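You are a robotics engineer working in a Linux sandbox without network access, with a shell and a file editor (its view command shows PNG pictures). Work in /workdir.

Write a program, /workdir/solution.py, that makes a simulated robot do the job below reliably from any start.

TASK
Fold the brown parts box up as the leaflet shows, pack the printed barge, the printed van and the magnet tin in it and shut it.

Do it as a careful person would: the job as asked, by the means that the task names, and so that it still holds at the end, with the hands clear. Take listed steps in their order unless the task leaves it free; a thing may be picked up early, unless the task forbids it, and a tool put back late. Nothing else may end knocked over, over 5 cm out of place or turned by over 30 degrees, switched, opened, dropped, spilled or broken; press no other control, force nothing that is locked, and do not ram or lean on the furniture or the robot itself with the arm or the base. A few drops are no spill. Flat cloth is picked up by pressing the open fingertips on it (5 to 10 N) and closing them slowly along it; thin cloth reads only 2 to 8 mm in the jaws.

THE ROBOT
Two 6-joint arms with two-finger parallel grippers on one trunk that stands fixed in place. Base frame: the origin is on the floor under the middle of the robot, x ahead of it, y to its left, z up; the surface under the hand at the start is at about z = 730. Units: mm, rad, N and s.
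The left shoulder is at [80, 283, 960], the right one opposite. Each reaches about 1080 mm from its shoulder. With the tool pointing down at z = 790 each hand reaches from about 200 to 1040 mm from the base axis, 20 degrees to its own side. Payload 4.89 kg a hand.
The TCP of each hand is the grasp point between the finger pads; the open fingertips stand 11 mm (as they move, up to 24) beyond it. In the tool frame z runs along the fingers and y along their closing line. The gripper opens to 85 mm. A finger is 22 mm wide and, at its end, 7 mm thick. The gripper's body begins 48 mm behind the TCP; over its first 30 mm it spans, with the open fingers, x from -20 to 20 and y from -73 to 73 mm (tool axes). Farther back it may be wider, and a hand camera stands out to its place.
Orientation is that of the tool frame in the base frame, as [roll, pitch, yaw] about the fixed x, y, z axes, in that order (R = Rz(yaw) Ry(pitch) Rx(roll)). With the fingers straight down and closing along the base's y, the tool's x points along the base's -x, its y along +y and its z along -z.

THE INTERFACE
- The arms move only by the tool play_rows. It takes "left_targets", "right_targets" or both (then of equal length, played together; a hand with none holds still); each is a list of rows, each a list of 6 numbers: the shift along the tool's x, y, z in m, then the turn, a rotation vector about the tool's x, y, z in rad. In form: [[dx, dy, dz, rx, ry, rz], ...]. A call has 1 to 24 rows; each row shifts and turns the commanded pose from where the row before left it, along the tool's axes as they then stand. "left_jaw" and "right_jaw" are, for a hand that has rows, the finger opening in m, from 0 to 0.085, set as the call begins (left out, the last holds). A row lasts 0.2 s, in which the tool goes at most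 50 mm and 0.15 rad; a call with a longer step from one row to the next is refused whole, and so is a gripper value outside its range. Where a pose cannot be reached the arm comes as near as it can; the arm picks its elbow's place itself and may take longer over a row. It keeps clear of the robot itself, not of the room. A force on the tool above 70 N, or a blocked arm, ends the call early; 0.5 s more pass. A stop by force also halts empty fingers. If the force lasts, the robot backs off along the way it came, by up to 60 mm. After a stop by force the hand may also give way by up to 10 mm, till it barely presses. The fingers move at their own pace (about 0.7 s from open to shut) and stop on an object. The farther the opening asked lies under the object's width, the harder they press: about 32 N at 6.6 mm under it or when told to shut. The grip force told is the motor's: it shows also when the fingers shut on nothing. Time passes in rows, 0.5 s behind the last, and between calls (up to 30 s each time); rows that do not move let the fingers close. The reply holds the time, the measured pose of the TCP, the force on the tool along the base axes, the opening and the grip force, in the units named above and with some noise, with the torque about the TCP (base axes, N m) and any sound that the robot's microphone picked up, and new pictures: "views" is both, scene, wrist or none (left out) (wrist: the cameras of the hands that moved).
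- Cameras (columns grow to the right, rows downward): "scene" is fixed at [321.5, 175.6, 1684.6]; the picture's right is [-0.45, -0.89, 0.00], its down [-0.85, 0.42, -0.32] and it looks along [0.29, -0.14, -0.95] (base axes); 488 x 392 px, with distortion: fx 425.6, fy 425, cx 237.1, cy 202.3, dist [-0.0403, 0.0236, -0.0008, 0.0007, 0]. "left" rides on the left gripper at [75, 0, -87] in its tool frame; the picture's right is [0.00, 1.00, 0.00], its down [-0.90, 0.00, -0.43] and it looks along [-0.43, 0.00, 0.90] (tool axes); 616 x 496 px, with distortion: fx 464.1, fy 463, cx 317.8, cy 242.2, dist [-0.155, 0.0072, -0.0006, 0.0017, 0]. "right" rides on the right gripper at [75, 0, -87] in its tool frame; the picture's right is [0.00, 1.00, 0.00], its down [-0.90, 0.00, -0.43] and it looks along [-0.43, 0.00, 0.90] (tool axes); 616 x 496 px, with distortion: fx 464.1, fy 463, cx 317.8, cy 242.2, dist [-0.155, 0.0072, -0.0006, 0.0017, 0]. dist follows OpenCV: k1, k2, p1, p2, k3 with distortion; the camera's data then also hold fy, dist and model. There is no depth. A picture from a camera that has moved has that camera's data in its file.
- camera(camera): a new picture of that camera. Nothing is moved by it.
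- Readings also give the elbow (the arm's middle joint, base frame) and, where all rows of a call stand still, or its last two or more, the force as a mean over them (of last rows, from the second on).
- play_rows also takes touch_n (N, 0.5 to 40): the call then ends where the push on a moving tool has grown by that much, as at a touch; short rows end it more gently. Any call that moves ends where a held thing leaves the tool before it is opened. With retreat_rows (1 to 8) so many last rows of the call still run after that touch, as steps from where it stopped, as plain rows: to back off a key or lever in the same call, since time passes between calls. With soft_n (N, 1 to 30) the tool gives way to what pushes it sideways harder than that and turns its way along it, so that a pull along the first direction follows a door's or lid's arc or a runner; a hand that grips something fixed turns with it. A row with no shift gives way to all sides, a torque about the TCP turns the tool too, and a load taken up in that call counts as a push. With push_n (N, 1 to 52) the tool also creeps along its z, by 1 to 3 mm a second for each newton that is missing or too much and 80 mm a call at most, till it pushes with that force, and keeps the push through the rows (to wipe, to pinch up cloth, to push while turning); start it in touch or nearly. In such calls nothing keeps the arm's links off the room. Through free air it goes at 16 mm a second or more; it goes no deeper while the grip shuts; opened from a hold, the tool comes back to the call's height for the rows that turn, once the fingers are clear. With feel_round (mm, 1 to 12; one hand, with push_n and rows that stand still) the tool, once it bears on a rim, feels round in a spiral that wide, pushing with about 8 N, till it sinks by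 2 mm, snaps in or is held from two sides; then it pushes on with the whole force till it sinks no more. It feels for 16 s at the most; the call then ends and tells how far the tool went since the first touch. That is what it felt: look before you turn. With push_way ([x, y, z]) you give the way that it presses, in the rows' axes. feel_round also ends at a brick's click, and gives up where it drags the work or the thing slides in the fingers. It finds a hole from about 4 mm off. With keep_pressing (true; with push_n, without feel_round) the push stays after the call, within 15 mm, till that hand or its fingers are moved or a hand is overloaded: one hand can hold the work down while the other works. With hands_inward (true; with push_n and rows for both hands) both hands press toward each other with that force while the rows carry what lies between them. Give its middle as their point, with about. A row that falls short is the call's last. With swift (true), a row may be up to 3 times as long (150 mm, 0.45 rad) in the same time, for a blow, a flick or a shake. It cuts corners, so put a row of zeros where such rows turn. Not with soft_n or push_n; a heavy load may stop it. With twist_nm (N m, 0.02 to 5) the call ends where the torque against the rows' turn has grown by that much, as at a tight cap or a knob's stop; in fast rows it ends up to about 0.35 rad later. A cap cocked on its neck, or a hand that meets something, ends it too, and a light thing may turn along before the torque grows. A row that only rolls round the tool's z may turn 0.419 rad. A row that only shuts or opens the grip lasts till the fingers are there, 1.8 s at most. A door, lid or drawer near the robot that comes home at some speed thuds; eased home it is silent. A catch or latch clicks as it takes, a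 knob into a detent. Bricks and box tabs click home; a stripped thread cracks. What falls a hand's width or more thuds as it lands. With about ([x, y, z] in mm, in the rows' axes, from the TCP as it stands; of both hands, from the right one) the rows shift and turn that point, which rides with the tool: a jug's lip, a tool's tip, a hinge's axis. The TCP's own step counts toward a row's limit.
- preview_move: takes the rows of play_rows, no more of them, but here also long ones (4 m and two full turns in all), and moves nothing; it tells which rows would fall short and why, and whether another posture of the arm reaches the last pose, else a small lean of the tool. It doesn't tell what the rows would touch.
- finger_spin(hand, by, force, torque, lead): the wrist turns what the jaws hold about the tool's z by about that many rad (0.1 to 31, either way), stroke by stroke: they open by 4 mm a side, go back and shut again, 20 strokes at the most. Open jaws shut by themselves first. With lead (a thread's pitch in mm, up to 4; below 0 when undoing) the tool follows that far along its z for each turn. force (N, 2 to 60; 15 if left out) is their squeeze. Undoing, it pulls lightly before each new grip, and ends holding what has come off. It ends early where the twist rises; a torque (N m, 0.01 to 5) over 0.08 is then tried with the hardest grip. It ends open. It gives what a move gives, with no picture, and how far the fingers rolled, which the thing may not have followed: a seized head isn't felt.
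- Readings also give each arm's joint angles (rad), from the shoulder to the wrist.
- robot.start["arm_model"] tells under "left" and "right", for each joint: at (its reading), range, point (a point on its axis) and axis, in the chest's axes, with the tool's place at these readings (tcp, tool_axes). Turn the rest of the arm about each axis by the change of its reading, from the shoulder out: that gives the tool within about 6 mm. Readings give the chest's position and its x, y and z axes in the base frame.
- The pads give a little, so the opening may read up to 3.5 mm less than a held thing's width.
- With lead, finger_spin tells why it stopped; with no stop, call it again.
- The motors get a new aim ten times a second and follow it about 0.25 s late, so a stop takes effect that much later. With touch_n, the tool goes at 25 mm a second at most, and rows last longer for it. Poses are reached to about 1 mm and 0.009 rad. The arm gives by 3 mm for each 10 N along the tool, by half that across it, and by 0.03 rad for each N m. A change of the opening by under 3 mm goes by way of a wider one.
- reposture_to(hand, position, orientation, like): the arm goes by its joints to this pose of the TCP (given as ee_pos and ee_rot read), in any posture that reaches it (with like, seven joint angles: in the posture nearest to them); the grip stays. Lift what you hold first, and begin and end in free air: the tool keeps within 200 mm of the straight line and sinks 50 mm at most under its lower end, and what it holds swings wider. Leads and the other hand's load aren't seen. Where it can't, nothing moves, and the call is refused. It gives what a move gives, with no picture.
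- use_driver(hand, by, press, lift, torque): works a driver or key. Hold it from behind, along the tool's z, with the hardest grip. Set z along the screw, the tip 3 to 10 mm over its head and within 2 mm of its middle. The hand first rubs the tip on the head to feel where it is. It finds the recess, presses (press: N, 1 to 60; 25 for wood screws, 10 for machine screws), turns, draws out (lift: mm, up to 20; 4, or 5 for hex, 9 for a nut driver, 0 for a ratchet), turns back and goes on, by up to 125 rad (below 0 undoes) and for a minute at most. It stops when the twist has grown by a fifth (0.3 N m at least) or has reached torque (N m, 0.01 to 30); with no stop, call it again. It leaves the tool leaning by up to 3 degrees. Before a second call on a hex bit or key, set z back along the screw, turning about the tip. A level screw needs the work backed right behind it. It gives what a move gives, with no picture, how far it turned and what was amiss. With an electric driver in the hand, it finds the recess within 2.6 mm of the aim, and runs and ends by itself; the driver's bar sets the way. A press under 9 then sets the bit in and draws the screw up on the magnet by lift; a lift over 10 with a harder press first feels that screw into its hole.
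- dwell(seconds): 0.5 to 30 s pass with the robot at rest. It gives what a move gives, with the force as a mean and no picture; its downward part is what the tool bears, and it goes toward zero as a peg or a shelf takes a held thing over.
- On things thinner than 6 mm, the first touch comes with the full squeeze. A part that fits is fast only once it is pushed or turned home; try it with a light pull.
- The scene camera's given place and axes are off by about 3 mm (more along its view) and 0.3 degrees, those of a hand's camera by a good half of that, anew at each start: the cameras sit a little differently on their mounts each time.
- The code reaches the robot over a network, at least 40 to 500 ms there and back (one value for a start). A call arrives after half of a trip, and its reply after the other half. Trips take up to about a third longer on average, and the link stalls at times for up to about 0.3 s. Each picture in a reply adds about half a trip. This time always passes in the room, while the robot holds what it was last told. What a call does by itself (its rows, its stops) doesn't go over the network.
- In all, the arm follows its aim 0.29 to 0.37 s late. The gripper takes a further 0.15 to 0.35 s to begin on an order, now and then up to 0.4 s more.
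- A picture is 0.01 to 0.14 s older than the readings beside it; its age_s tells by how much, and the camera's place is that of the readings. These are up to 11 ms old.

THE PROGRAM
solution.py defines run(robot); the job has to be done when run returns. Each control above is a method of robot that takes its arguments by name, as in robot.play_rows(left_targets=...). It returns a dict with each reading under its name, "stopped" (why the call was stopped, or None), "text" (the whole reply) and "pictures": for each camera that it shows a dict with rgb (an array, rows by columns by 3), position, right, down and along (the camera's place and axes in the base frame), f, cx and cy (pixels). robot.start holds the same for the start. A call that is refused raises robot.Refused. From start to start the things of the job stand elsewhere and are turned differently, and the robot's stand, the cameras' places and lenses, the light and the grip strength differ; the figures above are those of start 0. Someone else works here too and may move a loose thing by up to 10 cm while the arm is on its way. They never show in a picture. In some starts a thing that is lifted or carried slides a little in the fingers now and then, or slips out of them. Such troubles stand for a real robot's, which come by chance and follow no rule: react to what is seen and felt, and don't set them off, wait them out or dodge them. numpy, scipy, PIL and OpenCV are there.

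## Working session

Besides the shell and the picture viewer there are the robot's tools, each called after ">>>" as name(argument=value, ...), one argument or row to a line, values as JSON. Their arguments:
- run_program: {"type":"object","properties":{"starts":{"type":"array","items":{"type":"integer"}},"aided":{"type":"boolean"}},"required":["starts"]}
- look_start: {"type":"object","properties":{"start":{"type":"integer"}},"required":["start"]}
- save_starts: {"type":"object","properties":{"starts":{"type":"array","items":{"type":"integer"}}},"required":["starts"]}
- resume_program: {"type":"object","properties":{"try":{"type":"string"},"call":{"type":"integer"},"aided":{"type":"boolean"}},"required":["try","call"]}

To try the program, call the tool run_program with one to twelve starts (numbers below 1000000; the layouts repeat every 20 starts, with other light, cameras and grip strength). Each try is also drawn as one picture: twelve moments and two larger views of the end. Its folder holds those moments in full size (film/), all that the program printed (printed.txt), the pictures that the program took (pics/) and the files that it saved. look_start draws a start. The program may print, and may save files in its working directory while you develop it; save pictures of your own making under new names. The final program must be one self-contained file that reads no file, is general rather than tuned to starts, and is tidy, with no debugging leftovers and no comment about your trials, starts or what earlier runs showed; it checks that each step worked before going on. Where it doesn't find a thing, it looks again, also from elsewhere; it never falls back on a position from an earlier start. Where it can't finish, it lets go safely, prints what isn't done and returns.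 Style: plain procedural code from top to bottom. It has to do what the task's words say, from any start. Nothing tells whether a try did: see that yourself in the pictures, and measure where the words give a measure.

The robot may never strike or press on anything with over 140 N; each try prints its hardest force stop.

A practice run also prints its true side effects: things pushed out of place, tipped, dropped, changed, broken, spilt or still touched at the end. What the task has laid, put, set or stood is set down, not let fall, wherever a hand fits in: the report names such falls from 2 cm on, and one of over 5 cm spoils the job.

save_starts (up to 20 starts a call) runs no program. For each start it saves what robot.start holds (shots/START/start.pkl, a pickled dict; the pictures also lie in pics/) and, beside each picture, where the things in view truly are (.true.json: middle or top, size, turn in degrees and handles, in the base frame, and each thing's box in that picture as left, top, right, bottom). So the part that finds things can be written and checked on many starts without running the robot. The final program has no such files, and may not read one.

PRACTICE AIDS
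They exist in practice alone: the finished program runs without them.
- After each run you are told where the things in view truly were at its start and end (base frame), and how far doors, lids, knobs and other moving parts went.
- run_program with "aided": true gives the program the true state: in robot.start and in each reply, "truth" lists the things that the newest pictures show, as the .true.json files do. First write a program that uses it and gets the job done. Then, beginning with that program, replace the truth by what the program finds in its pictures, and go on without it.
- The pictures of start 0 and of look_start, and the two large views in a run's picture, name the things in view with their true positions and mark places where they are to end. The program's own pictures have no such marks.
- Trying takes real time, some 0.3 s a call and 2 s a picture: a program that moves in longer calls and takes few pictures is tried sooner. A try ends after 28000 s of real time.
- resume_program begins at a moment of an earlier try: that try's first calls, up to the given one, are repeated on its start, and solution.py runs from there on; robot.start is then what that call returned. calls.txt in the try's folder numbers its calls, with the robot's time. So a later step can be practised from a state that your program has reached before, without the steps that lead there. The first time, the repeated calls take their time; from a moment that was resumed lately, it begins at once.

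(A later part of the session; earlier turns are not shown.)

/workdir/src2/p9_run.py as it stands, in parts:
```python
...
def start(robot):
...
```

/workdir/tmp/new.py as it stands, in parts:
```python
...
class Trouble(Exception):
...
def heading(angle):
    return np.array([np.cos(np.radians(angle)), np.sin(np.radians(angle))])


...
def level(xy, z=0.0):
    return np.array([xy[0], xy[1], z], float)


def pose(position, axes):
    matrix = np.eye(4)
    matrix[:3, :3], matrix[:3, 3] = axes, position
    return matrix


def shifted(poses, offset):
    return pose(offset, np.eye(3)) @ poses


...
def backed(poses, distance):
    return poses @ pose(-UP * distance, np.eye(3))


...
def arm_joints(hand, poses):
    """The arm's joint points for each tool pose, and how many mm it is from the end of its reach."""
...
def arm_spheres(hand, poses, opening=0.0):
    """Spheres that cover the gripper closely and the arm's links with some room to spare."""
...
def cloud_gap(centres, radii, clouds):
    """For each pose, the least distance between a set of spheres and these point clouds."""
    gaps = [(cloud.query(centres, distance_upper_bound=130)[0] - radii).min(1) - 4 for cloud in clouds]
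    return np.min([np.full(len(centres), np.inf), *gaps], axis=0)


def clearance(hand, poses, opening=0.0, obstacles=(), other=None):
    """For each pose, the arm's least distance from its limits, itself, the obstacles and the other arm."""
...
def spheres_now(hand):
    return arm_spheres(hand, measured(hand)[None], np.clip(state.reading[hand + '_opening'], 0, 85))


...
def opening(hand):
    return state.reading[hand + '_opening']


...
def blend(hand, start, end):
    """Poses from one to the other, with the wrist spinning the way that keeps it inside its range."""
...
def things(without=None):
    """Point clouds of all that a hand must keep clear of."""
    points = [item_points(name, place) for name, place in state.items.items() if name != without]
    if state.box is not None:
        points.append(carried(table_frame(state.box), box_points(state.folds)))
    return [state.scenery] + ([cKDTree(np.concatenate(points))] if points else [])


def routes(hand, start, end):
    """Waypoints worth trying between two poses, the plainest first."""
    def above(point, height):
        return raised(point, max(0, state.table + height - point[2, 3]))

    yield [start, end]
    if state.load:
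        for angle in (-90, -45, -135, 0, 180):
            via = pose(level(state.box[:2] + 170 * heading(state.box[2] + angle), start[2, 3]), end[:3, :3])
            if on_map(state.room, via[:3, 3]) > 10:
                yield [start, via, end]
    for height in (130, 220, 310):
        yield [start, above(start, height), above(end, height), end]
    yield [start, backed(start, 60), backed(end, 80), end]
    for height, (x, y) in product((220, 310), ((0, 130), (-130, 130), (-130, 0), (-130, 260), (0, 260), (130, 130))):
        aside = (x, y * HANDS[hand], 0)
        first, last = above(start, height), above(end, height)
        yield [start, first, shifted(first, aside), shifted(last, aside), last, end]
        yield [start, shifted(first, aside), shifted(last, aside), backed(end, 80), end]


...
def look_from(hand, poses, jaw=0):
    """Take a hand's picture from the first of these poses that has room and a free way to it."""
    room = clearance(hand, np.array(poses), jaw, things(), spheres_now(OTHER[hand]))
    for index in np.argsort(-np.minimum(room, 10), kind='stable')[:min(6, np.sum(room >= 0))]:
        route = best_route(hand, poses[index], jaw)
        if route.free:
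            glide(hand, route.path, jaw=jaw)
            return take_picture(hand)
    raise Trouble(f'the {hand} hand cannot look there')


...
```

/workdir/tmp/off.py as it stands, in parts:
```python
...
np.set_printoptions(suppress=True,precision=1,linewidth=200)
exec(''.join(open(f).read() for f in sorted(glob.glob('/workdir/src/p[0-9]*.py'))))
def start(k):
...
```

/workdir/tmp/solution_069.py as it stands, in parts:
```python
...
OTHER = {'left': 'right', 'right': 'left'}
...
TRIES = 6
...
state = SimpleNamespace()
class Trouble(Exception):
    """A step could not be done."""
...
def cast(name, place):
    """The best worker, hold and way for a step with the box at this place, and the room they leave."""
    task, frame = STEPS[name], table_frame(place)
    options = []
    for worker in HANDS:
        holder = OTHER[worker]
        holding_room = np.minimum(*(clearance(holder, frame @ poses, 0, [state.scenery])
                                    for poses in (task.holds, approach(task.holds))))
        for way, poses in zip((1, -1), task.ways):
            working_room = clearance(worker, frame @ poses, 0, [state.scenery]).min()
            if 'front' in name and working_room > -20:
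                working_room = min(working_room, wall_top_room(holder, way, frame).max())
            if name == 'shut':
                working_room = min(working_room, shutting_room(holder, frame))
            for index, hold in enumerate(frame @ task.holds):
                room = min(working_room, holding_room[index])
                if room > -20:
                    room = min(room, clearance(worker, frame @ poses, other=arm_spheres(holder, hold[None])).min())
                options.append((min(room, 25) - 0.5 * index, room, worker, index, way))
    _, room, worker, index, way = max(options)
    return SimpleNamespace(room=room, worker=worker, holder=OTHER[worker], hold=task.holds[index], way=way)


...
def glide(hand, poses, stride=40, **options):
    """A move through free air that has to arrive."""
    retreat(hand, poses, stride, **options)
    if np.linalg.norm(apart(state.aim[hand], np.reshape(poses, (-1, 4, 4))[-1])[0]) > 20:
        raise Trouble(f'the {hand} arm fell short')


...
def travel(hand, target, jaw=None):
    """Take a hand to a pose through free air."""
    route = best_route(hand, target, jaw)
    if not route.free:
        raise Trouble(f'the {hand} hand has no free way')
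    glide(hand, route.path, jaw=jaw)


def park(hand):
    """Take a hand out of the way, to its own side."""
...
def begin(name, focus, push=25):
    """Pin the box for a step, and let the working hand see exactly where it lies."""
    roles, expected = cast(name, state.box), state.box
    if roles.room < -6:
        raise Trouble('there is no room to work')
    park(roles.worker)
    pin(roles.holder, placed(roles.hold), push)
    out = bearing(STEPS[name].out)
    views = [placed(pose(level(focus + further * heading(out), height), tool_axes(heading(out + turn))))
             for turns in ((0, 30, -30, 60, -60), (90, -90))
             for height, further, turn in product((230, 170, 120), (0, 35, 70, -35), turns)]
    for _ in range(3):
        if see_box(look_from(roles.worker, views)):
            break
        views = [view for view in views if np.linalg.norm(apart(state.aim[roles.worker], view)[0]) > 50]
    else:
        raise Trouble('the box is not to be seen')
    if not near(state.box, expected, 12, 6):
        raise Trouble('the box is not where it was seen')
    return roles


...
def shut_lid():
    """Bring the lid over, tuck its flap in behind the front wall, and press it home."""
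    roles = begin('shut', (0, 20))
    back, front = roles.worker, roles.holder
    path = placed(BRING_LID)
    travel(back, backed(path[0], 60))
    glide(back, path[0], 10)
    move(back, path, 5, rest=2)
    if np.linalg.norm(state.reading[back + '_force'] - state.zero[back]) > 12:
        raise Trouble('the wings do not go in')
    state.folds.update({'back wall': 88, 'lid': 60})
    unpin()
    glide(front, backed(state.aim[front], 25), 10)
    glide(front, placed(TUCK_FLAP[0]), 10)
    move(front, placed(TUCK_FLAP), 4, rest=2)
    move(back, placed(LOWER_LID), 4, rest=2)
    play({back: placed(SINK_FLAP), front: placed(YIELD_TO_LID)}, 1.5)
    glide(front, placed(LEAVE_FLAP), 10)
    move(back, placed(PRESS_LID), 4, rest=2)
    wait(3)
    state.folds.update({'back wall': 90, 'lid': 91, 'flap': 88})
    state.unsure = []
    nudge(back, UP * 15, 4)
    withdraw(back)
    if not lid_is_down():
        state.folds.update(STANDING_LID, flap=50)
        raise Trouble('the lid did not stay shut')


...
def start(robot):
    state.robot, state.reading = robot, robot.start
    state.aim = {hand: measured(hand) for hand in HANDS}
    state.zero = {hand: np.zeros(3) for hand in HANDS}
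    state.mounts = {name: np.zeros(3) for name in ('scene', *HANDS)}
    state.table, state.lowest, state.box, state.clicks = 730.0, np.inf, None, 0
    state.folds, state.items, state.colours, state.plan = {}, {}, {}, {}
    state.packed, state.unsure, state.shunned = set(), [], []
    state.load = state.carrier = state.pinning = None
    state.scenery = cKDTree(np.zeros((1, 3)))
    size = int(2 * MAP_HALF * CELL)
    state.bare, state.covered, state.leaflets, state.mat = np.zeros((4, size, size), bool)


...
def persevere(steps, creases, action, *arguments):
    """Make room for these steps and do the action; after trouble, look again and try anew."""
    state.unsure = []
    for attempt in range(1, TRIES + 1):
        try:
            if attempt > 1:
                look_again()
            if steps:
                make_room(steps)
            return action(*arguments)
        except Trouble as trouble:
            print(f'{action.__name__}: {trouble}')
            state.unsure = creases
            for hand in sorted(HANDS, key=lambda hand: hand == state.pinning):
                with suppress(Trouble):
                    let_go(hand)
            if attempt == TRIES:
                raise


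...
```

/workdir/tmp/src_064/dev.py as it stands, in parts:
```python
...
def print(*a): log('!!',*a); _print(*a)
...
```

```bash
cd /workdir && python3 - <<'E'
import glob,cv2,numpy as np
rows=[]
for s in (243,254,255):
    f=sorted(glob.glob(f'runs/069_start{s}/film/*'))
    p=sorted(glob.glob(f'runs/069_start{s}/pics/*.png'))
    print(s,[x.split('/')[-1] for x in p[-14:]])
    sc=[x for x in p if 'scene' in x][-1:]; hd=[x for x in p if 'scene' not in x][-1:]
    rows.append(np.hstack([cv2.resize(cv2.imread(x),(420,330)) for x in f[-1:]+sc+hd]))
cv2.imwrite('tmp/b.png',np.vstack(rows))
E
for s in 243 254 255; do echo == $s; tail -75 runs/069_start$s/calls.txt | awk '{printf "%s ", substr($4,1,3)}'; echo; done; cat tmp/mock.py | head -70; ls shots | tr '\n' ' '
```

```text
243 ['530_left.png', '559_scene.png', '562_left.png', '575_left.png', '603_scene.png', '606_left.png', '619_left.png', '647_scene.png', '650_left.png', '660_left.png', '672_left.png', '700_scene.png', '703_left.png', '715_left.png']
254 ['646_right.png', '656_right.png', '664_scene.png', '667_right.png', '677_right.png', '685_scene.png', '688_right.png', '698_right.png', '706_scene.png', '709_right.png', '719_right.png', '727_scene.png', '730_right.png', '740_right.png']
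255 ['493_right.png', '496_right.png', '515_scene.png', '518_right.png', '521_right.png', '541_scene.png', '544_right.png', '547_right.png', '566_scene.png', '569_right.png', '572_right.png', '591_scene.png', '594_right.png', '597_right.png']
== 243
pla pla pla cam pre pre pre pla pla pla pla pla pla dwe pla pla pla pla pla pla pre pla pla pre pre pre pre pre pla pla cam pre pla cam pre pla pre pla pla pla pla pre pla pla pla cam pre pre pla pla pla pla pla pla dwe pla pla pla pla pla pla pre pla pla pre pre pre pre pre pre pre pre pre pla pla 
== 254
pla pre pla pla cam pla pla pre pla pre pla pla cam pre pla cam pre pla pre pla pla pla pre pla pla cam pla pla pre pla pre pla pla cam pre pla cam pre pla pre pla pla pla pre pla pla cam pla pla pre pla pre pla pla cam pre pla cam pre pla pre pla pla pla pre pla pla cam pla pla pre pla pre pla pla 
== 255
pla pre pla pla cam pre pla cam pre pla cam pre pla pre pre pre pre pre pre pre pre pre pre pre pla pla pre pla pla cam pre pla cam pre pla cam pre pla pre pre pre pre pre pre pre pre pre pre pre pla pla pre pla pla cam pre pla cam pre pla cam pre pla pre pre pre pre pre pre pre pla pla pre pla pla 
# kinematic mock: python3 tmp/mock.py A B
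exec(open('/workdir/tmp/off.py').read().replace('def start(k)','def start0(k)').replace('pic,T=start(k)','pic,T=start0(k)'))
import traceback
def peek(*a): pass
log=_box=peek
def why(h,path,op,other):
    C,R,sp=arm_spheres(h,path,op); a=arm_joints(h,path)
    bar=np.linalg.norm(np.maximum(C[...,[0,2]]-[160,800],0),axis=-1)-R; sc=state.scenery.query(C)[0]-R-4
    ot=(np.linalg.norm(C[:,:,None]-other[0][0],axis=-1)-R[:,None]-other[1]).min(2)
    v={'reach':sp.min(),'bar':bar.min(),'scen':sc.min(),'arm':ot.min()}; k=min(v,key=v.get)
    ex={'reach':'spin%.0f'%abs(a.spin).max(),'bar':bar.min(0).argmin(),'scen':sc.min(0).argmin(),'arm':ot.min(0).argmin()}[k]
    return f'{h[0]} {k} {ex} at {np.round(path[-1][:3,3])} {CUR[0]}'
class Mock:
    class Refused(Exception): pass
    def __init__(s,st): s.start=st; s.t=0; s.n=0; s.op={h:85. for h in HANDS}; state.reading=st; s.P={h:measured(h) for h in HANDS}; s.worst={}
    def rd(s,stopped=None):
        r={'stopped':stopped,'text':'','clock':s.t}; s.n+=1
        for h in HANDS: r.update({h+'_ee_pos':s.P[h][:3,3].copy(),h+'_ee_rot':Rotation.from_matrix(s.P[h][:3,:3]).as_euler('xyz'),h+'_force':np.zeros(3),h+'_opening':s.op[h]})
        return r
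    def preview_move(s,**k): s.pv=getattr(s,'pv',0)+1; assert len(list(k.values())[0])<=24; return {'text':'every row is in reach'}
    def dwell(s,seconds): s.t+=seconds; return s.rd()
    def play_rows(s,**k):
        fr=sys._getframe(1); names=[]
        while fr: names.append(fr.f_code.co_name); fr=fr.f_back
        names=[n for n in names if n not in('play','move','nudge','glide')]; stopped=None
        for h in HANDS:
            if h+'_targets' not in k: continue
            if h+'_jaw' in k:
                assert 0<=k[h+'_jaw']<=0.085; s.op[h]=k[h+'_jaw']*1000
                if names[0]=='pick' and s.op[h]==0: s.op[h]=sys._getframe(3).f_locals['width']
            path=[]
            for r in k[h+'_targets']:
                assert np.linalg.norm(r[:3])<=0.05 and np.linalg.norm(r[3:])<=0.15
                s.P[h]=s.P[h]@pose(np.array(r[:3])*1000,Rotation.from_rotvec(r[3:]).as_matrix()); path.append(s.P[h])
            if 'push_n' in k: s.P[h]=raised(s.P[h],-8)
            o=OTHER[h]; c=clearance(h,np.array(path),s.op[h],[state.scenery],arm_spheres(o,s.P[o][None],s.op[o])).min()
            key='<'.join(names[:2])
            if c<-3 and len(k[h+'_targets']) and not (names[0]=='slide_box' and 'right_targets' in k and 'left_targets' in k): s.worst[key]=min(s.worst.get(key,(0,)),(round(c),why(h,np.array(path),s.op[h],arm_spheres(o,s.P[o][None],s.op[o]))))
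            n=len(path)
            if 'touch_n' in k and names[0] in('touch_down','slide_box','set_down'):
                stopped='touch'; s.P[h]=raised(s.P[h],{'touch_down':4,'slide_box':8,'set_down':7}[names[0]])
        s.t+=n*0.2+0.8; TIME[names[0]]=TIME.get(names[0],0)+n*0.2+0.8
        return s.rd(stopped)
CUR=[None]; TIME={}
_pick=pick
def pick(name,goal): CUR[0]=name; return _pick(name,goal)
take_picture=lambda name:{'name':name}
see_box=lambda *a:True
note_items=lambda p,names,*a:set(names)
force=lambda *a:13 if sys._getframe(1).f_code.co_name!='roll_front' else 15+sys._getframe(1).f_locals['reach']*2+10
box_felt=lambda *a:None
top_view=top_view
_lid=lid_is_down
def lid_is_down():
    try: _lid()
    except KeyError: pass
    return True
_mr=best_place
def best_place(n):
    r=_mr(n)
    if np.any(r!=state.box): EV.append('slide%s'%np.round(r-state.box))
    return r
_si=shift_item
def shift_item(n,g):
    if not in_box(g): EV.append('%s%s'%(n,np.round(g-state.items[n])[:2]))
    _si(n,g)
KS=eval(sys.argv[1])
if __name__=='__main__':
  for k in KS:
    st=pickle.load(open(f'/workdir/shots/{k}/start.pkl','rb')); m=Mock(st); start(m); EV=[]; t0=time.time()
0 1 10 100 101 102 103 104 105 106 107 108 109 11 110 111 112 113 114 115 116 117 118 119 12 120 121 122 123 124 125 126 127 128 129 13 130 131 132 133 134 135 136 137 138 139 14 140 141 142 143 144 145 146 147 148 149 15 150 151 152 153 154 155 156 157 158 159 16 17 18 19 2 20 21 22 23 24 25 26 27 28 29 3 30 31 32 33 34 35 36 37 38 39 4 5 6 7 8 9 
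```

View /workdir/tmp/b.png

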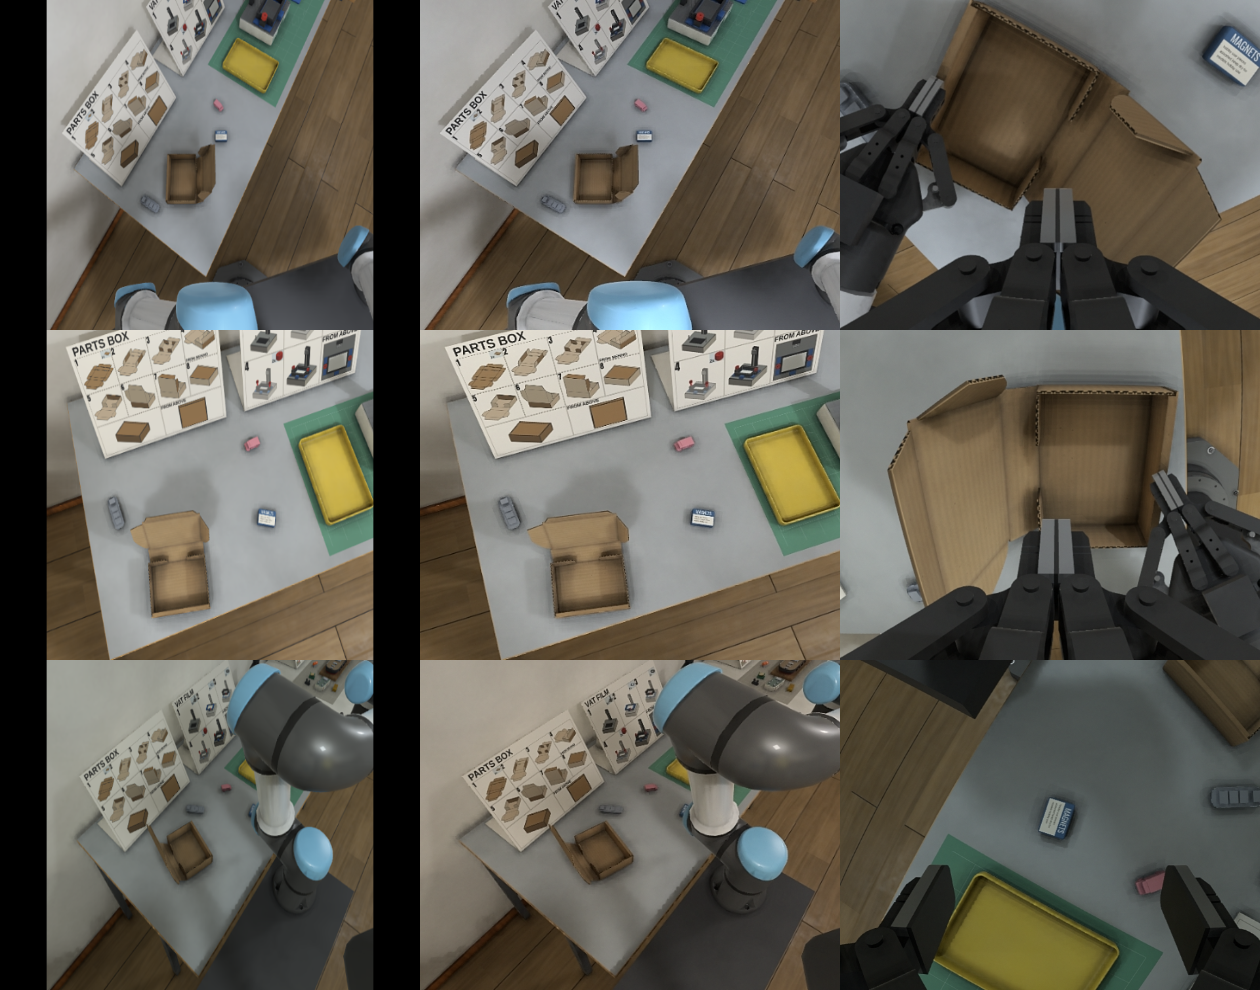

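```bash
cd /workdir && nproc && sed -n '70,100p' tmp/mock.py; grep -n "class Trouble" -A3 solution.py; grep -n "^def end(" -A14 solution.py; grep -n "^def park(" -A22 solution.py; grep -n "^def unpin(" -A16 solution.py; grep -n "^TRIES" solution.py; grep -n "^state = " -A3 solution.py
sed "s#/workdir/src/p#/workdir/src2/p#" tmp/off.py > tmp/off2.py; sed "s#tmp/off.py#tmp/off2.py#" tmp/mock.py > tmp/mock2.py
for k in 3 14 15 17; do (OMP_NUM_THREADS=1 timeout 50 python3 tmp/mock2.py "[$k]" > tmp/m_$k.txt 2>&1 &) ; done; sleep 30; tail -n 8 tmp/m_3.txt tmp/m_14.txt tmp/m_15.txt tmp/m_17.txt | cut -c1-260
```

```text
2
    st=pickle.load(open(f'/workdir/shots/{k}/start.pkl','rb')); m=Mock(st); start(m); EV=[]; t0=time.time()
    pic,T=setup(k); state.items={n:np.array([*T[x]['centre'][:2],T[x]['yaw']]) for n,x in NAMES.items() if x in T}
    for name in state.items:
        spot = np.int32((state.items[name][:2] - MAP_MIDDLE + MAP_HALF) * CELL)
        state.bare |= cv2.circle(np.zeros(state.bare.shape, np.uint8), spot, int(45 * CELL), 1, -1) > 0
    finish_map(); TRIES=1; res='ok'
    try:
        for h in HANDS: glide(h,raised(state.aim[h],max(0,1050-state.aim[h][2,3])),jaw=0); park(h)
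        for j in jobs()[1:]:
            if j[3] is pack and j[-1] not in state.items: continue
            persevere(*j[1:])
        for h in HANDS: park(h)
    except Trouble as e: res='FAIL %s: %s'%(j[0],traceback.format_exc().split('\n')[-9:-1:2])
    print(k,res,'%ds %d calls'%(m.t,m.n),EV,m.worst,'%.0fs'%(time.time()-t0),flush=True)
  print({k:round(v/len(KS)) for k,v in TIME.items()})
70:class Trouble(Exception):
71-    """A step could not be done."""
72-
73-
1647:def end(roles):
1648-    withdraw(roles.worker, 70)
1649-    unpin()
1650-    retreat(roles.holder, backed(state.aim[roles.holder], 70))
1651-
1652-
1653-def push_and_lift(hand, edge, out, length, top, push):
1654-    """From the table, press a panel's edge toward its crease and swing it up by friction."""
1655-    outward = box_way(level(out))
1656-    felt = 0
1657-    for _ in range(4):
1658-        move(hand, edge, 2, rest=3)
1659-        felt = force(hand, level(out))
1660-        if felt > push - 2:
1661-            break
1128:def park(hand):
1129-    """Take a hand out of the way, to its own side."""
1130-    for x, y in ((310, 480), (230, 660), (110, 780)):
1131-        spot = np.array([x, y * HANDS[hand]])
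1132-        if state.box is None or np.linalg.norm(spot - state.box[:2]) > 430:
1133-            break
1134-    target = pose(level(spot, state.table + 320), tool_axes((60, 420 * HANDS[hand]) - spot))
1135-    if np.linalg.norm(apart(state.aim[hand], target)[0]) > 20:
1136-        travel(hand, target)
1137-
1138-
1139-def park_both():
1140-    for hand in HANDS:
1141-        park(hand)
1142-
1143-
1144-def withdraw(hand, height=70):
1145-    """Lift a hand straight off the work."""
1146-    retreat(hand, raised(state.aim[hand], height))
1147-
1148-
1149-def pin(hand, hold, push=25):
1150-    """Press the box down with shut fingers, from a pose just over it, and keep pressing."""
1160:def unpin():
1161-    """Lift the hand that pins the box.  Its aim has crept well under where it stands."""
1162-    hand, state.pinning = state.pinning, None
1163-    if hand:
1164-        state.aim[hand][:3, 3] = measured(hand)[:3, 3]
1165-        retreat(hand, raised(state.aim[hand], state.reading[hand + '_force'][2] / 2 + 12), 40)
1166-
1167-
1168-# ------------------------------------------------------------------------------------- looking
1169-
1170-def take_picture(name):
1171-    picture = dict(state.robot.camera(camera=name)['pictures'][name], name=name)
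1172-    picture['position'] = picture['position'] + state.mounts[name] @ camera_axes(picture)
1173-    picture['arms'] = []
1174-    for hand in HANDS:
1175-        centres, radii, _ = spheres_now(hand)
1176-        in_view = FINGER_SPHERES if hand == name and opening(hand) > 60 else slice(None)
21:TRIES = 6
67:state = SimpleNamespace()
68-
69-
70-class Trouble(Exception):
==> tmp/m_3.txt <==
raise_back_wall: the fingers missed the flap
3 FAIL raise the back wall: ['Traceback (most recent call last):', '    persevere(*j[1:])', '  File "<string>", line 2117, in persevere', '  File "<string>", line 1891, in pick_lid_up'] 666s 220 calls ['slide[-60. -75.   0.]', 'slide[ 0. 75. 40.]'] {'pin<press
{'retreat': 381, 'slide_box': 27, 'pin': 29, 'touch_down': 13, 'lift_edge': 17, 'push_and_lift': 25, 'fold_over': 24, 'fold_ears': 52, 'roll_front': 26, 'leave_inner_wall': 4, 'fold_front': 4, 'pinch_tabs': 37, 'pick_lid_up': 10}

==> tmp/m_14.txt <==
raise_back_wall: the fingers missed the flap
14 FAIL raise the back wall: ['Traceback (most recent call last):', '    persevere(*j[1:])', '  File "<string>", line 2117, in persevere', '  File "<string>", line 1891, in pick_lid_up'] 657s 218 calls ['slide[-15. -15.   0.]', 'slide[-120.  -15.   20.]'] {'pi
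{'retreat': 372, 'slide_box': 28, 'pin': 29, 'touch_down': 13, 'lift_edge': 17, 'push_and_lift': 25, 'fold_over': 24, 'fold_ears': 52, 'roll_front': 26, 'leave_inner_wall': 4, 'fold_front': 4, 'pinch_tabs': 37, 'pick_lid_up': 10}

==> tmp/m_15.txt <==

==> tmp/m_17.txt <==
```

```bash
cd /workdir && pkill -f mock2.py; python3 - <<'E'
s=open('tmp/solution_069.py').read()
def sub(a,b):
    global s
    assert s.count(a)==1,(a,s.count(a)); s=s.replace(a,b)
sub('''    """A step could not be done."""
''','''    """A step could not be done."""


class NoWay(Trouble):
    """A hand cannot get where the plan wants it."""

    def __init__(self, hand, words):
        super().__init__(words)
        self.hand = hand
''')
sub("raise Trouble(f'the {hand} hand has no free way')","raise NoWay(hand, f'the {hand} hand has no free way')")
sub("raise Trouble(f'the {hand} arm fell short')","raise NoWay(hand, f'the {hand} arm fell short')")
sub('''                options.append((min(room, 25) - 0.5 * index, room, worker, index, way))
    _, room, worker, index, way = max(options)
    return SimpleNamespace(room=room, worker=worker, holder=OTHER[worker], hold=task.holds[index], way=way)
''','''                parts = {worker: (name, worker, 'way', way), holder: (name, holder, 'hold', index)}
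                failures = sum(map(state.blocked.count, parts.values()))
                options.append((min(room, -failures or 25) - 0.5 * index, room, worker, index, way, parts))
    _, room, worker, index, way, parts = max(options)
    return SimpleNamespace(room=room, worker=worker, holder=OTHER[worker], hold=task.holds[index], way=way,
                           parts=parts)
''')
sub('''    """The best worker, hold and way for a step with the box at this place, and the room they leave."""
''','''    """The best worker, hold and way for a step with the box at this place, and the room they leave.

    A part that a hand could not get to is given to it again only for want of another choice.
    """
''')
sub('''        raise Trouble('there is no room to work')
    park(roles.worker)
''','''        raise Trouble('there is no room to work')
    park(roles.worker)
    state.parts = roles.parts
''')
sub('''    state.packed, state.unsure, state.shunned = set(), [], []
''','''    state.packed, state.unsure, state.shunned = set(), [], []
    state.parts, state.blocked = {}, []
''')
sub('''    state.unsure = []
    for attempt in range(1, TRIES + 1):
        try:
''','''    state.unsure, state.blocked = [], []
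    for attempt in range(1, TRIES + 1):
        state.parts = {}
        try:
''')
sub('''            state.unsure = creases
''','''            state.unsure = creases
            if isinstance(trouble, NoWay) and state.parts:
                state.blocked.append(state.parts[trouble.hand])
''')
open('tmp/cand.py','w').write(s)
o=open('tmp/off.py').read().replace("exec(''.join(open(f).read() for f in sorted(glob.glob('/workdir/src/p[0-9]*.py'))))","exec(open('/workdir/tmp/cand.py').read())")
open('tmp/off2.py','w').write(o)
m=open('tmp/mock.py').read().replace('tmp/off.py','tmp/off2.py').replace("TRIES=1;","TRIES=6;").replace("KS=eval","""holds_card=lambda h:True
look_again=park_both
_b=begin
def begin(n,*a):
    if 'wing' in n:
        r=cast(n,state.box); print(' ',n,np.round(state.box),round(r.room),r.parts.values(),flush=True)
    return _b(n,*a)
KS=eval""").replace("if j[3] is pack and j[-1] not in state.items: continue","if j[3] is pack: break")
open('tmp/mock2.py','w').write(m)
E
for k in 3 14; do OMP_NUM_THREADS=1 timeout 70 python3 tmp/mock2.py "[$k]" > tmp/m_$k.txt 2>&1 & done; wait; tail -n 22 tmp/m_3.txt tmp/m_14.txt | cut -c1-300
```

```text
==> tmp/m_3.txt <==
  right wing [526. 196. 177.] 51 dict_values([('right wing', 'right', 'way', 1), ('right wing', 'left', 'hold', 0)])
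  left wing [526. 196. 177.] 27 dict_values([('left wing', 'left', 'way', -1), ('left wing', 'right', 'hold', 3)])
fold_wing: the right hand has no free way
  left wing [526. 196. 177.] 5 dict_values([('left wing', 'right', 'way', -1), ('left wing', 'left', 'hold', 0)])
3 ok 966s 314 calls ['slide[-60. -75.   0.]', 'slide[ 0. 75. 40.]'] {'pin<press_wall_top': (-4, 'r arm 5 at [619. 111. 817.] None')} 9s
{'retreat': 568, 'slide_box': 27, 'pin': 40, 'touch_down': 13, 'lift_edge': 17, 'push_and_lift': 25, 'fold_over': 24, 'fold_ears': 52, 'roll_front': 26, 'leave_inner_wall': 4, 'fold_front': 4, 'pinch_tabs': 37, 'pick_lid_up': 20, 'raise_back_wall': 18, 'twist_panel': 40, 'fold_wing': 26}

==> tmp/m_14.txt <==
  right wing [576. -86. 306.] 9 dict_values([('right wing', 'right', 'way', 1), ('right wing', 'left', 'hold', 2)])
fold_wing: the right hand has no free way
  right wing [576. -86. 306.] 9 dict_values([('right wing', 'right', 'way', 1), ('right wing', 'left', 'hold', 2)])
fold_wing: the right hand has no free way
  right wing [576. -86. 306.] -2 dict_values([('right wing', 'right', 'way', 1), ('right wing', 'left', 'hold', 1)])
fold_wing: the right hand has no free way
  right wing [576. -86. 306.] -2 dict_values([('right wing', 'right', 'way', 1), ('right wing', 'left', 'hold', 1)])
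fold_wing: the right hand has no free way
  right wing [576. -86. 306.] -2 dict_values([('right wing', 'right', 'way', 1), ('right wing', 'left', 'hold', 1)])
fold_wing: the right hand has no free way
  right wing [576. -86. 306.] -2 dict_values([('right wing', 'right', 'way', 1), ('right wing', 'left', 'hold', 1)])
fold_wing: the right hand has no free way
14 FAIL fold the right wing: ['Traceback (most recent call last):', '    persevere(*j[1:])', '  File "<string>", line 2134, in persevere', '  File "<string>", line 1138, in travel'] 943s 306 calls ['slide[-15. -15.   0.]', 'slide[-120.  -15.   20.]'] {'pin<press_wall_top': (-4, 'l arm 5 at [621. -14
{'retreat': 589, 'slide_box': 28, 'pin': 50, 'touch_down': 13, 'lift_edge': 17, 'push_and_lift': 25, 'fold_over': 24, 'fold_ears': 52, 'roll_front': 26, 'leave_inner_wall': 4, 'fold_front': 4, 'pinch_tabs': 37, 'pick_lid_up': 20, 'raise_back_wall': 18, 'twist_panel': 14, 'let_go': 2}
```

```bash
cd /workdir && python3 - <<'E'
m=open('tmp/mock2.py').read().replace("KS=eval","""_t=travel
def travel(hand,target,jaw=None):
    try: return _t(hand,target,jaw)
    except NoWay:
        fr=sys._getframe(1); print('   in',fr.f_code.co_name,'<',fr.f_back.f_code.co_name,'jaw',jaw,opening(hand))
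        if SHOW[0]>0:
          SHOW[0]-=1
          w=np.clip(max(opening(hand),jaw or 0),0,85); s=state.aim[hand]; o=spheres_now(OTHER[hand])
          print('   spins',arm_joints(hand,np.array([s,target])).spin, s[:3,3],target[:3,3])
          for r in list(routes(hand,s,target))[:6]:
            p=np.concatenate([s[None],*[blend(hand,a,b) for a,b in zip(r,r[1:]) if not np.allclose(a,b)],target[None]])
            print('    things',np.round(cloud_gap(*arm_spheres(hand,p,w)[:2],things())).astype(int).tolist(),'\\n    clear',np.round(clearance(hand,p,w,other=o)).astype(int).tolist(),why(hand,p,w,o))
        raise
SHOW=[1]
KS=eval""")
open('tmp/mock3.py','w').write(m)
E
for k in 14 15,17; do OMP_NUM_THREADS=1 timeout 45 python3 tmp/mock3.py "[$k]" > tmp/m_$k.txt 2>&1 & done; wait; cat tmp/m_14.txt tmp/m_15,17.txt | cut -c1-260
```

```text
  right wing [576. -86. 306.] 9 dict_values([('right wing', 'right', 'way', 1), ('right wing', 'left', 'hold', 2)])
/workdir/tmp/mock3.py:85: RuntimeWarning: invalid value encountered in cast
  print('    things',np.round(cloud_gap(*arm_spheres(hand,p,w)[:2],things())).astype(int).tolist(),'\n    clear',np.round(clearance(hand,p,w,other=o)).astype(int).tolist(),why(hand,p,w,o))
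   in fold_wing < persevere jaw 32 40.0
   spins [ -61.6 -157.1] [ 703.7 -133.3  901.8] [756.8 -95.6 847.8]
    things [23, 20, 17, 14, 11, 8, 5, 2, 0, -2, -4, -4, -3, -1, 2, 5, 8, 12, 16, 19, 23, 26, 27, 27] 
    clear [80, 80, 80, 80, 80, 80, 80, 80, 80, 80, 80, 80, 80, 80, 80, 73, 63, 54, 45, 36, 27, 18, 9, 9] r reach spin157 at [757. -96. 848.] None
    things [23, 20, 18, 15, 13, 10, 8, 5, 3, 1, 0, -1, 0, 1, 2, 5, 7, 11, 14, 18, 22, 23, 24, 27, 27] 
    clear [80, 80, 80, 80, 80, 80, 80, 80, 80, 80, 80, 80, 80, 80, 80, 71, 61, 52, 43, 33, 24, 15, 7, 9, 9] r reach spin157 at [757. -96. 848.] None
    things [23, 43, 51, 51, 50, 50, 50, 49, 49, 48, 46, 45, 44, 43, 42, 42, 41, 40, 40, 40, 40, 40, 40, 40, 41, 25, 19, 27, 27] 
    clear [80, 80, 80, 80, 80, 80, 80, 80, 80, 80, 80, 80, 80, 80, 79, 69, 59, 49, 39, 30, 20, 11, 2, -8, -16, -7, 2, 9, 9] r reach spin157 at [757. -96. 848.] None
    things [23, 46, 64, 90, -9223372036854775808, -9223372036854775808, -9223372036854775808, -9223372036854775808, -9223372036854775808, -9223372036854775808, -9223372036854775808, -9223372036854775808, 114, 113, 112, 112, 111, 111, 110, 110, 110, 110, 110, 1
    clear [80, 80, 80, 80, 80, 80, 80, 80, 80, 80, 80, 80, 80, 73, 63, 53, 43, 34, 24, 15, 5, -4, -13, -22, -31, -40, -48, -36, -25, -15, -6, 2, 9, 9] r reach spin157 at [757. -96. 848.] None
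    things [23, 50, 73, 70, 68, 66, 64, 62, 60, 59, 57, 56, 55, 54, 53, 53, 53, 53, 54, 55, 56, 57, 59, 61, 63, 44, 34, 27, 27] 
    clear [80, 80, 80, 80, 80, 80, 80, 80, 80, 80, 80, 80, 80, 78, 67, 56, 44, 33, 22, 11, 0, -11, -21, -32, -42, -25, -8, 9, 9] r reach spin157 at [757. -96. 848.] None
    things [23, 43, 51, 76, 94, -9223372036854775808, -9223372036854775808, -9223372036854775808, -9223372036854775808, -9223372036854775808, -9223372036854775808, -9223372036854775808, -9223372036854775808, -9223372036854775808, -9223372036854775808, -9223372
    clear [80, 80, 80, 80, 80, 80, 80, 80, 80, 80, 80, 80, 80, 80, 80, 80, 80, 80, 80, 80, 80, 76, 67, 58, 49, 40, 31, 23, 14, 5, -5, -16, -7, 2, 9, 9] r reach spin165 at [757. -96. 848.] None
fold_wing: the right hand has no free way
  right wing [576. -86. 306.] 9 dict_values([('right wing', 'right', 'way', 1), ('right wing', 'left', 'hold', 2)])
   in fold_wing < persevere jaw 32 0.0
fold_wing: the right hand has no free way
  right wing [576. -86. 306.] -2 dict_values([('right wing', 'right', 'way', 1), ('right wing', 'left', 'hold', 1)])
   in fold_wing < persevere jaw 32 0.0
fold_wing: the right hand has no free way
  right wing [576. -86. 306.] -2 dict_values([('right wing', 'right', 'way', 1), ('right wing', 'left', 'hold', 1)])
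   in fold_wing < persevere jaw 32 0.0
fold_wing: the right hand has no free way
  right wing [576. -86. 306.] -2 dict_values([('right wing', 'right', 'way', 1), ('right wing', 'left', 'hold', 1)])
   in fold_wing < persevere jaw 32 0.0
fold_wing: the right hand has no free way
  right wing [576. -86. 306.] -2 dict_values([('right wing', 'right', 'way', 1), ('right wing', 'left', 'hold', 1)])
   in fold_wing < persevere jaw 32 0.0
fold_wing: the right hand has no free way
14 FAIL fold the right wing: ['    ~~~~~~~~~^^^^^^^^', '  File "<string>", line 1966, in fold_wing', '    try: return _t(hand,target,jaw)', '  File "<string>", line 1138, in travel'] 943s 306 calls ['slide[-15. -15.   0.]', 'slide[-120.  -15.   20.]'] {'pin<pr
{'retreat': 589, 'slide_box': 28, 'pin': 50, 'touch_down': 13, 'lift_edge': 17, 'push_and_lift': 25, 'fold_over': 24, 'fold_ears': 52, 'roll_front': 26, 'leave_inner_wall': 4, 'fold_front': 4, 'pinch_tabs': 37, 'pick_lid_up': 20, 'raise_back_wall': 18, 'twist_
```

```bash
cd /workdir && python3 - <<'E'
s=open('tmp/cand.py').read()
a='''        yield [start, shifted(first, aside), shifted(last, aside), backed(end, 80), end]
'''
assert s.count(a)==1
s=s.replace(a,a+'''    for distance, angle in product((0, 60), range(0, 360, 45)):
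        if distance or not angle:
            beside = shifted(end, level(distance * heading(angle)))
            unturned = pose(above(beside, 220)[:3, 3], start[:3, :3])
            yield [start, above(start, 220), unturned, beside, end]
'''.replace('''    for distance, angle in product((0, 60), range(0, 360, 45)):
        if distance or not angle:
            beside = shifted(end, level(distance * heading(angle)))
            unturned = pose(above(beside, 220)[:3, 3], start[:3, :3])
            yield [start, above(start, 220), unturned, beside, end]
''','''    if state.blocked:
        for beside in (end, *(shifted(end, level(60 * heading(angle))) for angle in range(0, 360, 45))):
            unturned = pose(above(beside, 220)[:3, 3], start[:3, :3])
            yield [start, above(start, 220), unturned, beside, end]
'''))
a='''    """Waypoints worth trying between two poses, the plainest first."""
'''
assert s.count(a)==1
s=s.replace(a,'''    """Waypoints worth trying between two poses, the plainest first.

    Once a step has been blocked, ways that turn the wrist only on coming down are tried as well.
    """
''')
open('tmp/cand.py','w').write(s)
E
for k in 14 17; do OMP_NUM_THREADS=1 timeout 40 python3 tmp/mock2.py "[$k]" > tmp/m_$k.txt 2>&1 & done; wait; grep -hv "^{" tmp/m_14.txt tmp/m_17.txt | cut -c1-330
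```

```text
  right wing [576. -86. 306.] 9 dict_values([('right wing', 'right', 'way', 1), ('right wing', 'left', 'hold', 2)])
fold_wing: the right hand has no free way
  right wing [576. -86. 306.] 9 dict_values([('right wing', 'right', 'way', 1), ('right wing', 'left', 'hold', 2)])
  left wing [576. -86. 306.] 51 dict_values([('left wing', 'left', 'way', 1), ('left wing', 'right', 'hold', 0)])
14 ok 967s 315 calls ['slide[-15. -15.   0.]', 'slide[-120.  -15.   20.]'] {'pin<press_wall_top': (-4, 'l arm 5 at [621. -14. 817.] None')} 13s
  right wing [525. -49. 322.] 8 dict_values([('right wing', 'right', 'way', 1), ('right wing', 'left', 'hold', 2)])
fold_wing: the right hand has no free way
  right wing [525. -49. 322.] 8 dict_values([('right wing', 'right', 'way', -1), ('right wing', 'left', 'hold', 2)])
  left wing [525. -49. 322.] 51 dict_values([('left wing', 'left', 'way', 1), ('left wing', 'right', 'hold', 0)])
17 ok 984s 318 calls ['slide[30. 45.  0.]', 'van[ 45. -15.]', 'slide[-60. -60.   0.]'] {'pin<press_wall_top': (-4, 'l arm 5 at [491.  12. 817.] van')} 31s
```

```bash
cd /workdir && sed -e "s/if j\[3\] is pack: break/if j[3] is pack and j[-1] not in state.items: continue/" -e "s/if 'wing' in n:/if False:/" tmp/mock2.py > tmp/mock4.py
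(OMP_NUM_THREADS=1 timeout 150 python3 tmp/mock4.py "[15,1,2,6]" > tmp/m_a.txt 2>&1 &
OMP_NUM_THREADS=1 timeout 150 python3 tmp/mock4.py "[3,14,0,4,5,7,8,9,10,11]" > tmp/m_b.txt 2>&1 & wait); grep -hv "^{" tmp/m_a.txt tmp/m_b.txt | cut -c1-230; python3 -m pyflakes tmp/cand.py 2>&1 | head; awk 'length>120' tmp/cand.py; diff tmp/solution_069.py tmp/cand.py
```

```text
fold_wing: the right hand cannot look there
fold_wing: the right hand cannot look there
fold_wing: the right hand cannot look there
fold_wing: the right hand cannot look there
fold_wing: the right hand cannot look there
fold_wing: the right hand cannot look there
15 FAIL fold the right wing: ['    ~~~~~~~~~^^^^^^^^', '  File "<string>", line 1967, in fold_wing', '    return _b(n,*a)', '  File "<string>", line 1210, in look_from'] 944s 304 calls ['slide[120. 195.  20.]', 'barge[ 150. -330.]
1 ok 1101s 356 calls ['slide[-60. -45. -20.]'] {'pin<press_wall_top': (-4, 'l arm 5 at [465.   5. 817.] barge')} 15s
2 ok 1177s 374 calls ['slide[-105.   90.  -40.]', 'slide[-15.   0.   0.]'] {'pin<press_wall_top': (-4, 'l arm 5 at [389.  83. 817.] tin')} 16s
fold_wing: the right hand has no free way
6 ok 1148s 373 calls ['slide[-90. -30.   0.]', 'barge[-120. -135.]'] {} 25s
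fold_wing: the right hand has no free way
3 ok 1159s 374 calls ['slide[-60. -75.   0.]', 'slide[ 0. 75. 40.]'] {'pin<press_wall_top': (-4, 'r arm 5 at [619. 111. 817.] None')} 15s
fold_wing: the right hand has no free way
14 ok 1181s 383 calls ['slide[-15. -15.   0.]', 'slide[-120.  -15.   20.]', 'van[-90. -30.]'] {'pin<press_wall_top': (-4, 'l arm 5 at [621. -14. 817.] tin')} 23s
0 ok 1085s 354 calls ['barge[-105.  -90.]'] {} 13s
4 ok 1150s 369 calls ['slide[45. 60.  0.]', 'slide[-105.  -30.    0.]', 'barge[-135. -105.]'] {'pin<press_wall_top': (-4, 'l arm 5 at [530. -97. 817.] tin')} 21s
5 ok 1136s 360 calls ['slide[-105.    0.    0.]'] {'pin<press_wall_top': (-4, 'l arm 5 at [524. 127. 817.] tin')} 12s
7 ok 1104s 360 calls ['slide[30. 15. 20.]', 'slide[-30.   0.   0.]'] {'pin<press_wall_top': (-4, 'l arm 5 at [470. -10. 817.] tin')} 11s
8 ok 1133s 372 calls ['slide[-15.  30.   0.]', 'slide[-45.  15.  20.]', 'barge[-45. -45.]'] {'pin<press_wall_top': (-4, 'l arm 5 at [517. -36. 817.] tin')} 21s
9 ok 1135s 365 calls ['slide[-75. -15.   0.]', 'slide[ -30. -105.  -60.]'] {'pin<press_wall_top': (-4, 'r arm 5 at [748.  70. 817.] tin')} 32s
python3.13: No module named pyflakes
73a74,81
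> class NoWay(Trouble):
>     """A hand cannot get where the plan wants it."""
> 
>     def __init__(self, hand, words):
>         super().__init__(words)
>         self.hand = hand
> 
> 
813c821,824
<     """The best worker, hold and way for a step with the box at this place, and the room they leave."""
---
>     """The best worker, hold and way for a step with the box at this place, and the room they leave.
> 
>     A part that a hand could not get to is given to it again only for want of another choice.
>     """
830,832c841,846
<                 options.append((min(room, 25) - 0.5 * index, room, worker, index, way))
<     _, room, worker, index, way = max(options)
<     return SimpleNamespace(room=room, worker=worker, holder=OTHER[worker], hold=task.holds[index], way=way)
---
>                 parts = {worker: (name, worker, 'way', way), holder: (name, holder, 'hold', index)}
>                 failures = sum(map(state.blocked.count, parts.values()))
>                 options.append((min(room, -failures or 25) - 0.5 * index, room, worker, index, way, parts))
>     _, room, worker, index, way, parts = max(options)
>     return SimpleNamespace(room=room, worker=worker, holder=OTHER[worker], hold=task.holds[index], way=way,
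>                            parts=parts)
1017c1031
<         raise Trouble(f'the {hand} arm fell short')
---
>         raise NoWay(hand, f'the {hand} arm fell short')
1066c1080,1083
<     """Waypoints worth trying between two poses, the plainest first."""
---
>     """Waypoints worth trying between two poses, the plainest first.
> 
>     Once a step has been blocked, ways that turn the wrist only on coming down are tried as well.
>     """
1083a1101,1104
>     if state.blocked:
>         for beside in (end, *(shifted(end, level(60 * heading(angle))) for angle in range(0, 360, 45))):
>             unturned = pose(above(beside, 220)[:3, 3], start[:3, :3])
>             yield [start, above(start, 220), unturned, beside, end]
1124c1145
<         raise Trouble(f'the {hand} hand has no free way')
---
>         raise NoWay(hand, f'the {hand} hand has no free way')
1630a1652
>     state.parts = roles.parts
2076a2099
>     state.parts, state.blocked = {}, []
2110c2133
<     state.unsure = []
---
>     state.unsure, state.blocked = [], []
2111a2135
>         state.parts = {}
2120a2145,2146
>             if isinstance(trouble, NoWay) and state.parts:
>                 state.blocked.append(state.parts[trouble.hand])
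```

```bash
cd /workdir && sed -i "s/raise Trouble(f'the {hand} hand cannot look there')/raise NoWay(hand, f'the {hand} hand cannot look there')/" tmp/cand.py
(OMP_NUM_THREADS=1 timeout 140 python3 tmp/mock4.py "[15]" > tmp/m_a.txt 2>&1 &
OMP_NUM_THREADS=1 timeout 140 python3 tmp/mock4.py "[3,14,17,12]" > tmp/m_b.txt 2>&1 & wait); grep -hv "^{" tmp/m_a.txt tmp/m_b.txt | cut -c1-200
```

```text
fold_wing: the right hand cannot look there
fold_wing: the right hand cannot look there
fold_wing: the right hand cannot look there
fold_wing: the right hand cannot look there
fold_wing: the right hand cannot look there
fold_wing: the right hand cannot look there
15 FAIL fold the right wing: ['    ~~~~~~~~~^^^^^^^^', '  File "<string>", line 1967, in fold_wing', '    return _b(n,*a)', '  File "<string>", line 1210, in look_from'] 957s 304 calls ['slide[120. 19
fold_wing: the right hand has no free way
3 ok 1159s 374 calls ['slide[-60. -75.   0.]', 'slide[ 0. 75. 40.]'] {'pin<press_wall_top': (-4, 'r arm 5 at [619. 111. 817.] None')} 15s
fold_wing: the right hand has no free way
14 ok 1181s 383 calls ['slide[-15. -15.   0.]', 'slide[-120.  -15.   20.]', 'van[-90. -30.]'] {'pin<press_wall_top': (-4, 'l arm 5 at [621. -14. 817.] tin')} 24s
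fold_wing: the right hand has no free way
17 ok 1166s 375 calls ['slide[30. 45.  0.]', 'van[ 45. -15.]', 'slide[-60. -60.   0.]'] {'pin<press_wall_top': (-4, 'l arm 5 at [491.  12. 817.] van')} 39s
12 ok 1128s 364 calls ['slide[-15. -15.   0.]', 'slide[-60. -75.  20.]'] {'pin<press_wall_top': (-4, 'l arm 5 at [493. -96. 817.] tin')} 22s
```

```bash
cd /workdir && cp tmp/cand.py solution.py && python3 -c "
import solution; print('imports, run =', callable(solution.run))" && grep -nE "open\(|pickle|imwrite|imread|truth|/workdir|peek|checkpoint" solution.py; grep -n "print(" solution.py; awk 'length>120' solution.py
```

```text
imports, run = True
2143:            print(f'{action.__name__}: {trouble}')
2191:        print('Not done: ' + ', '.join(job[0] for job in left))
2193:        print('The box is folded, packed and shut.')
```

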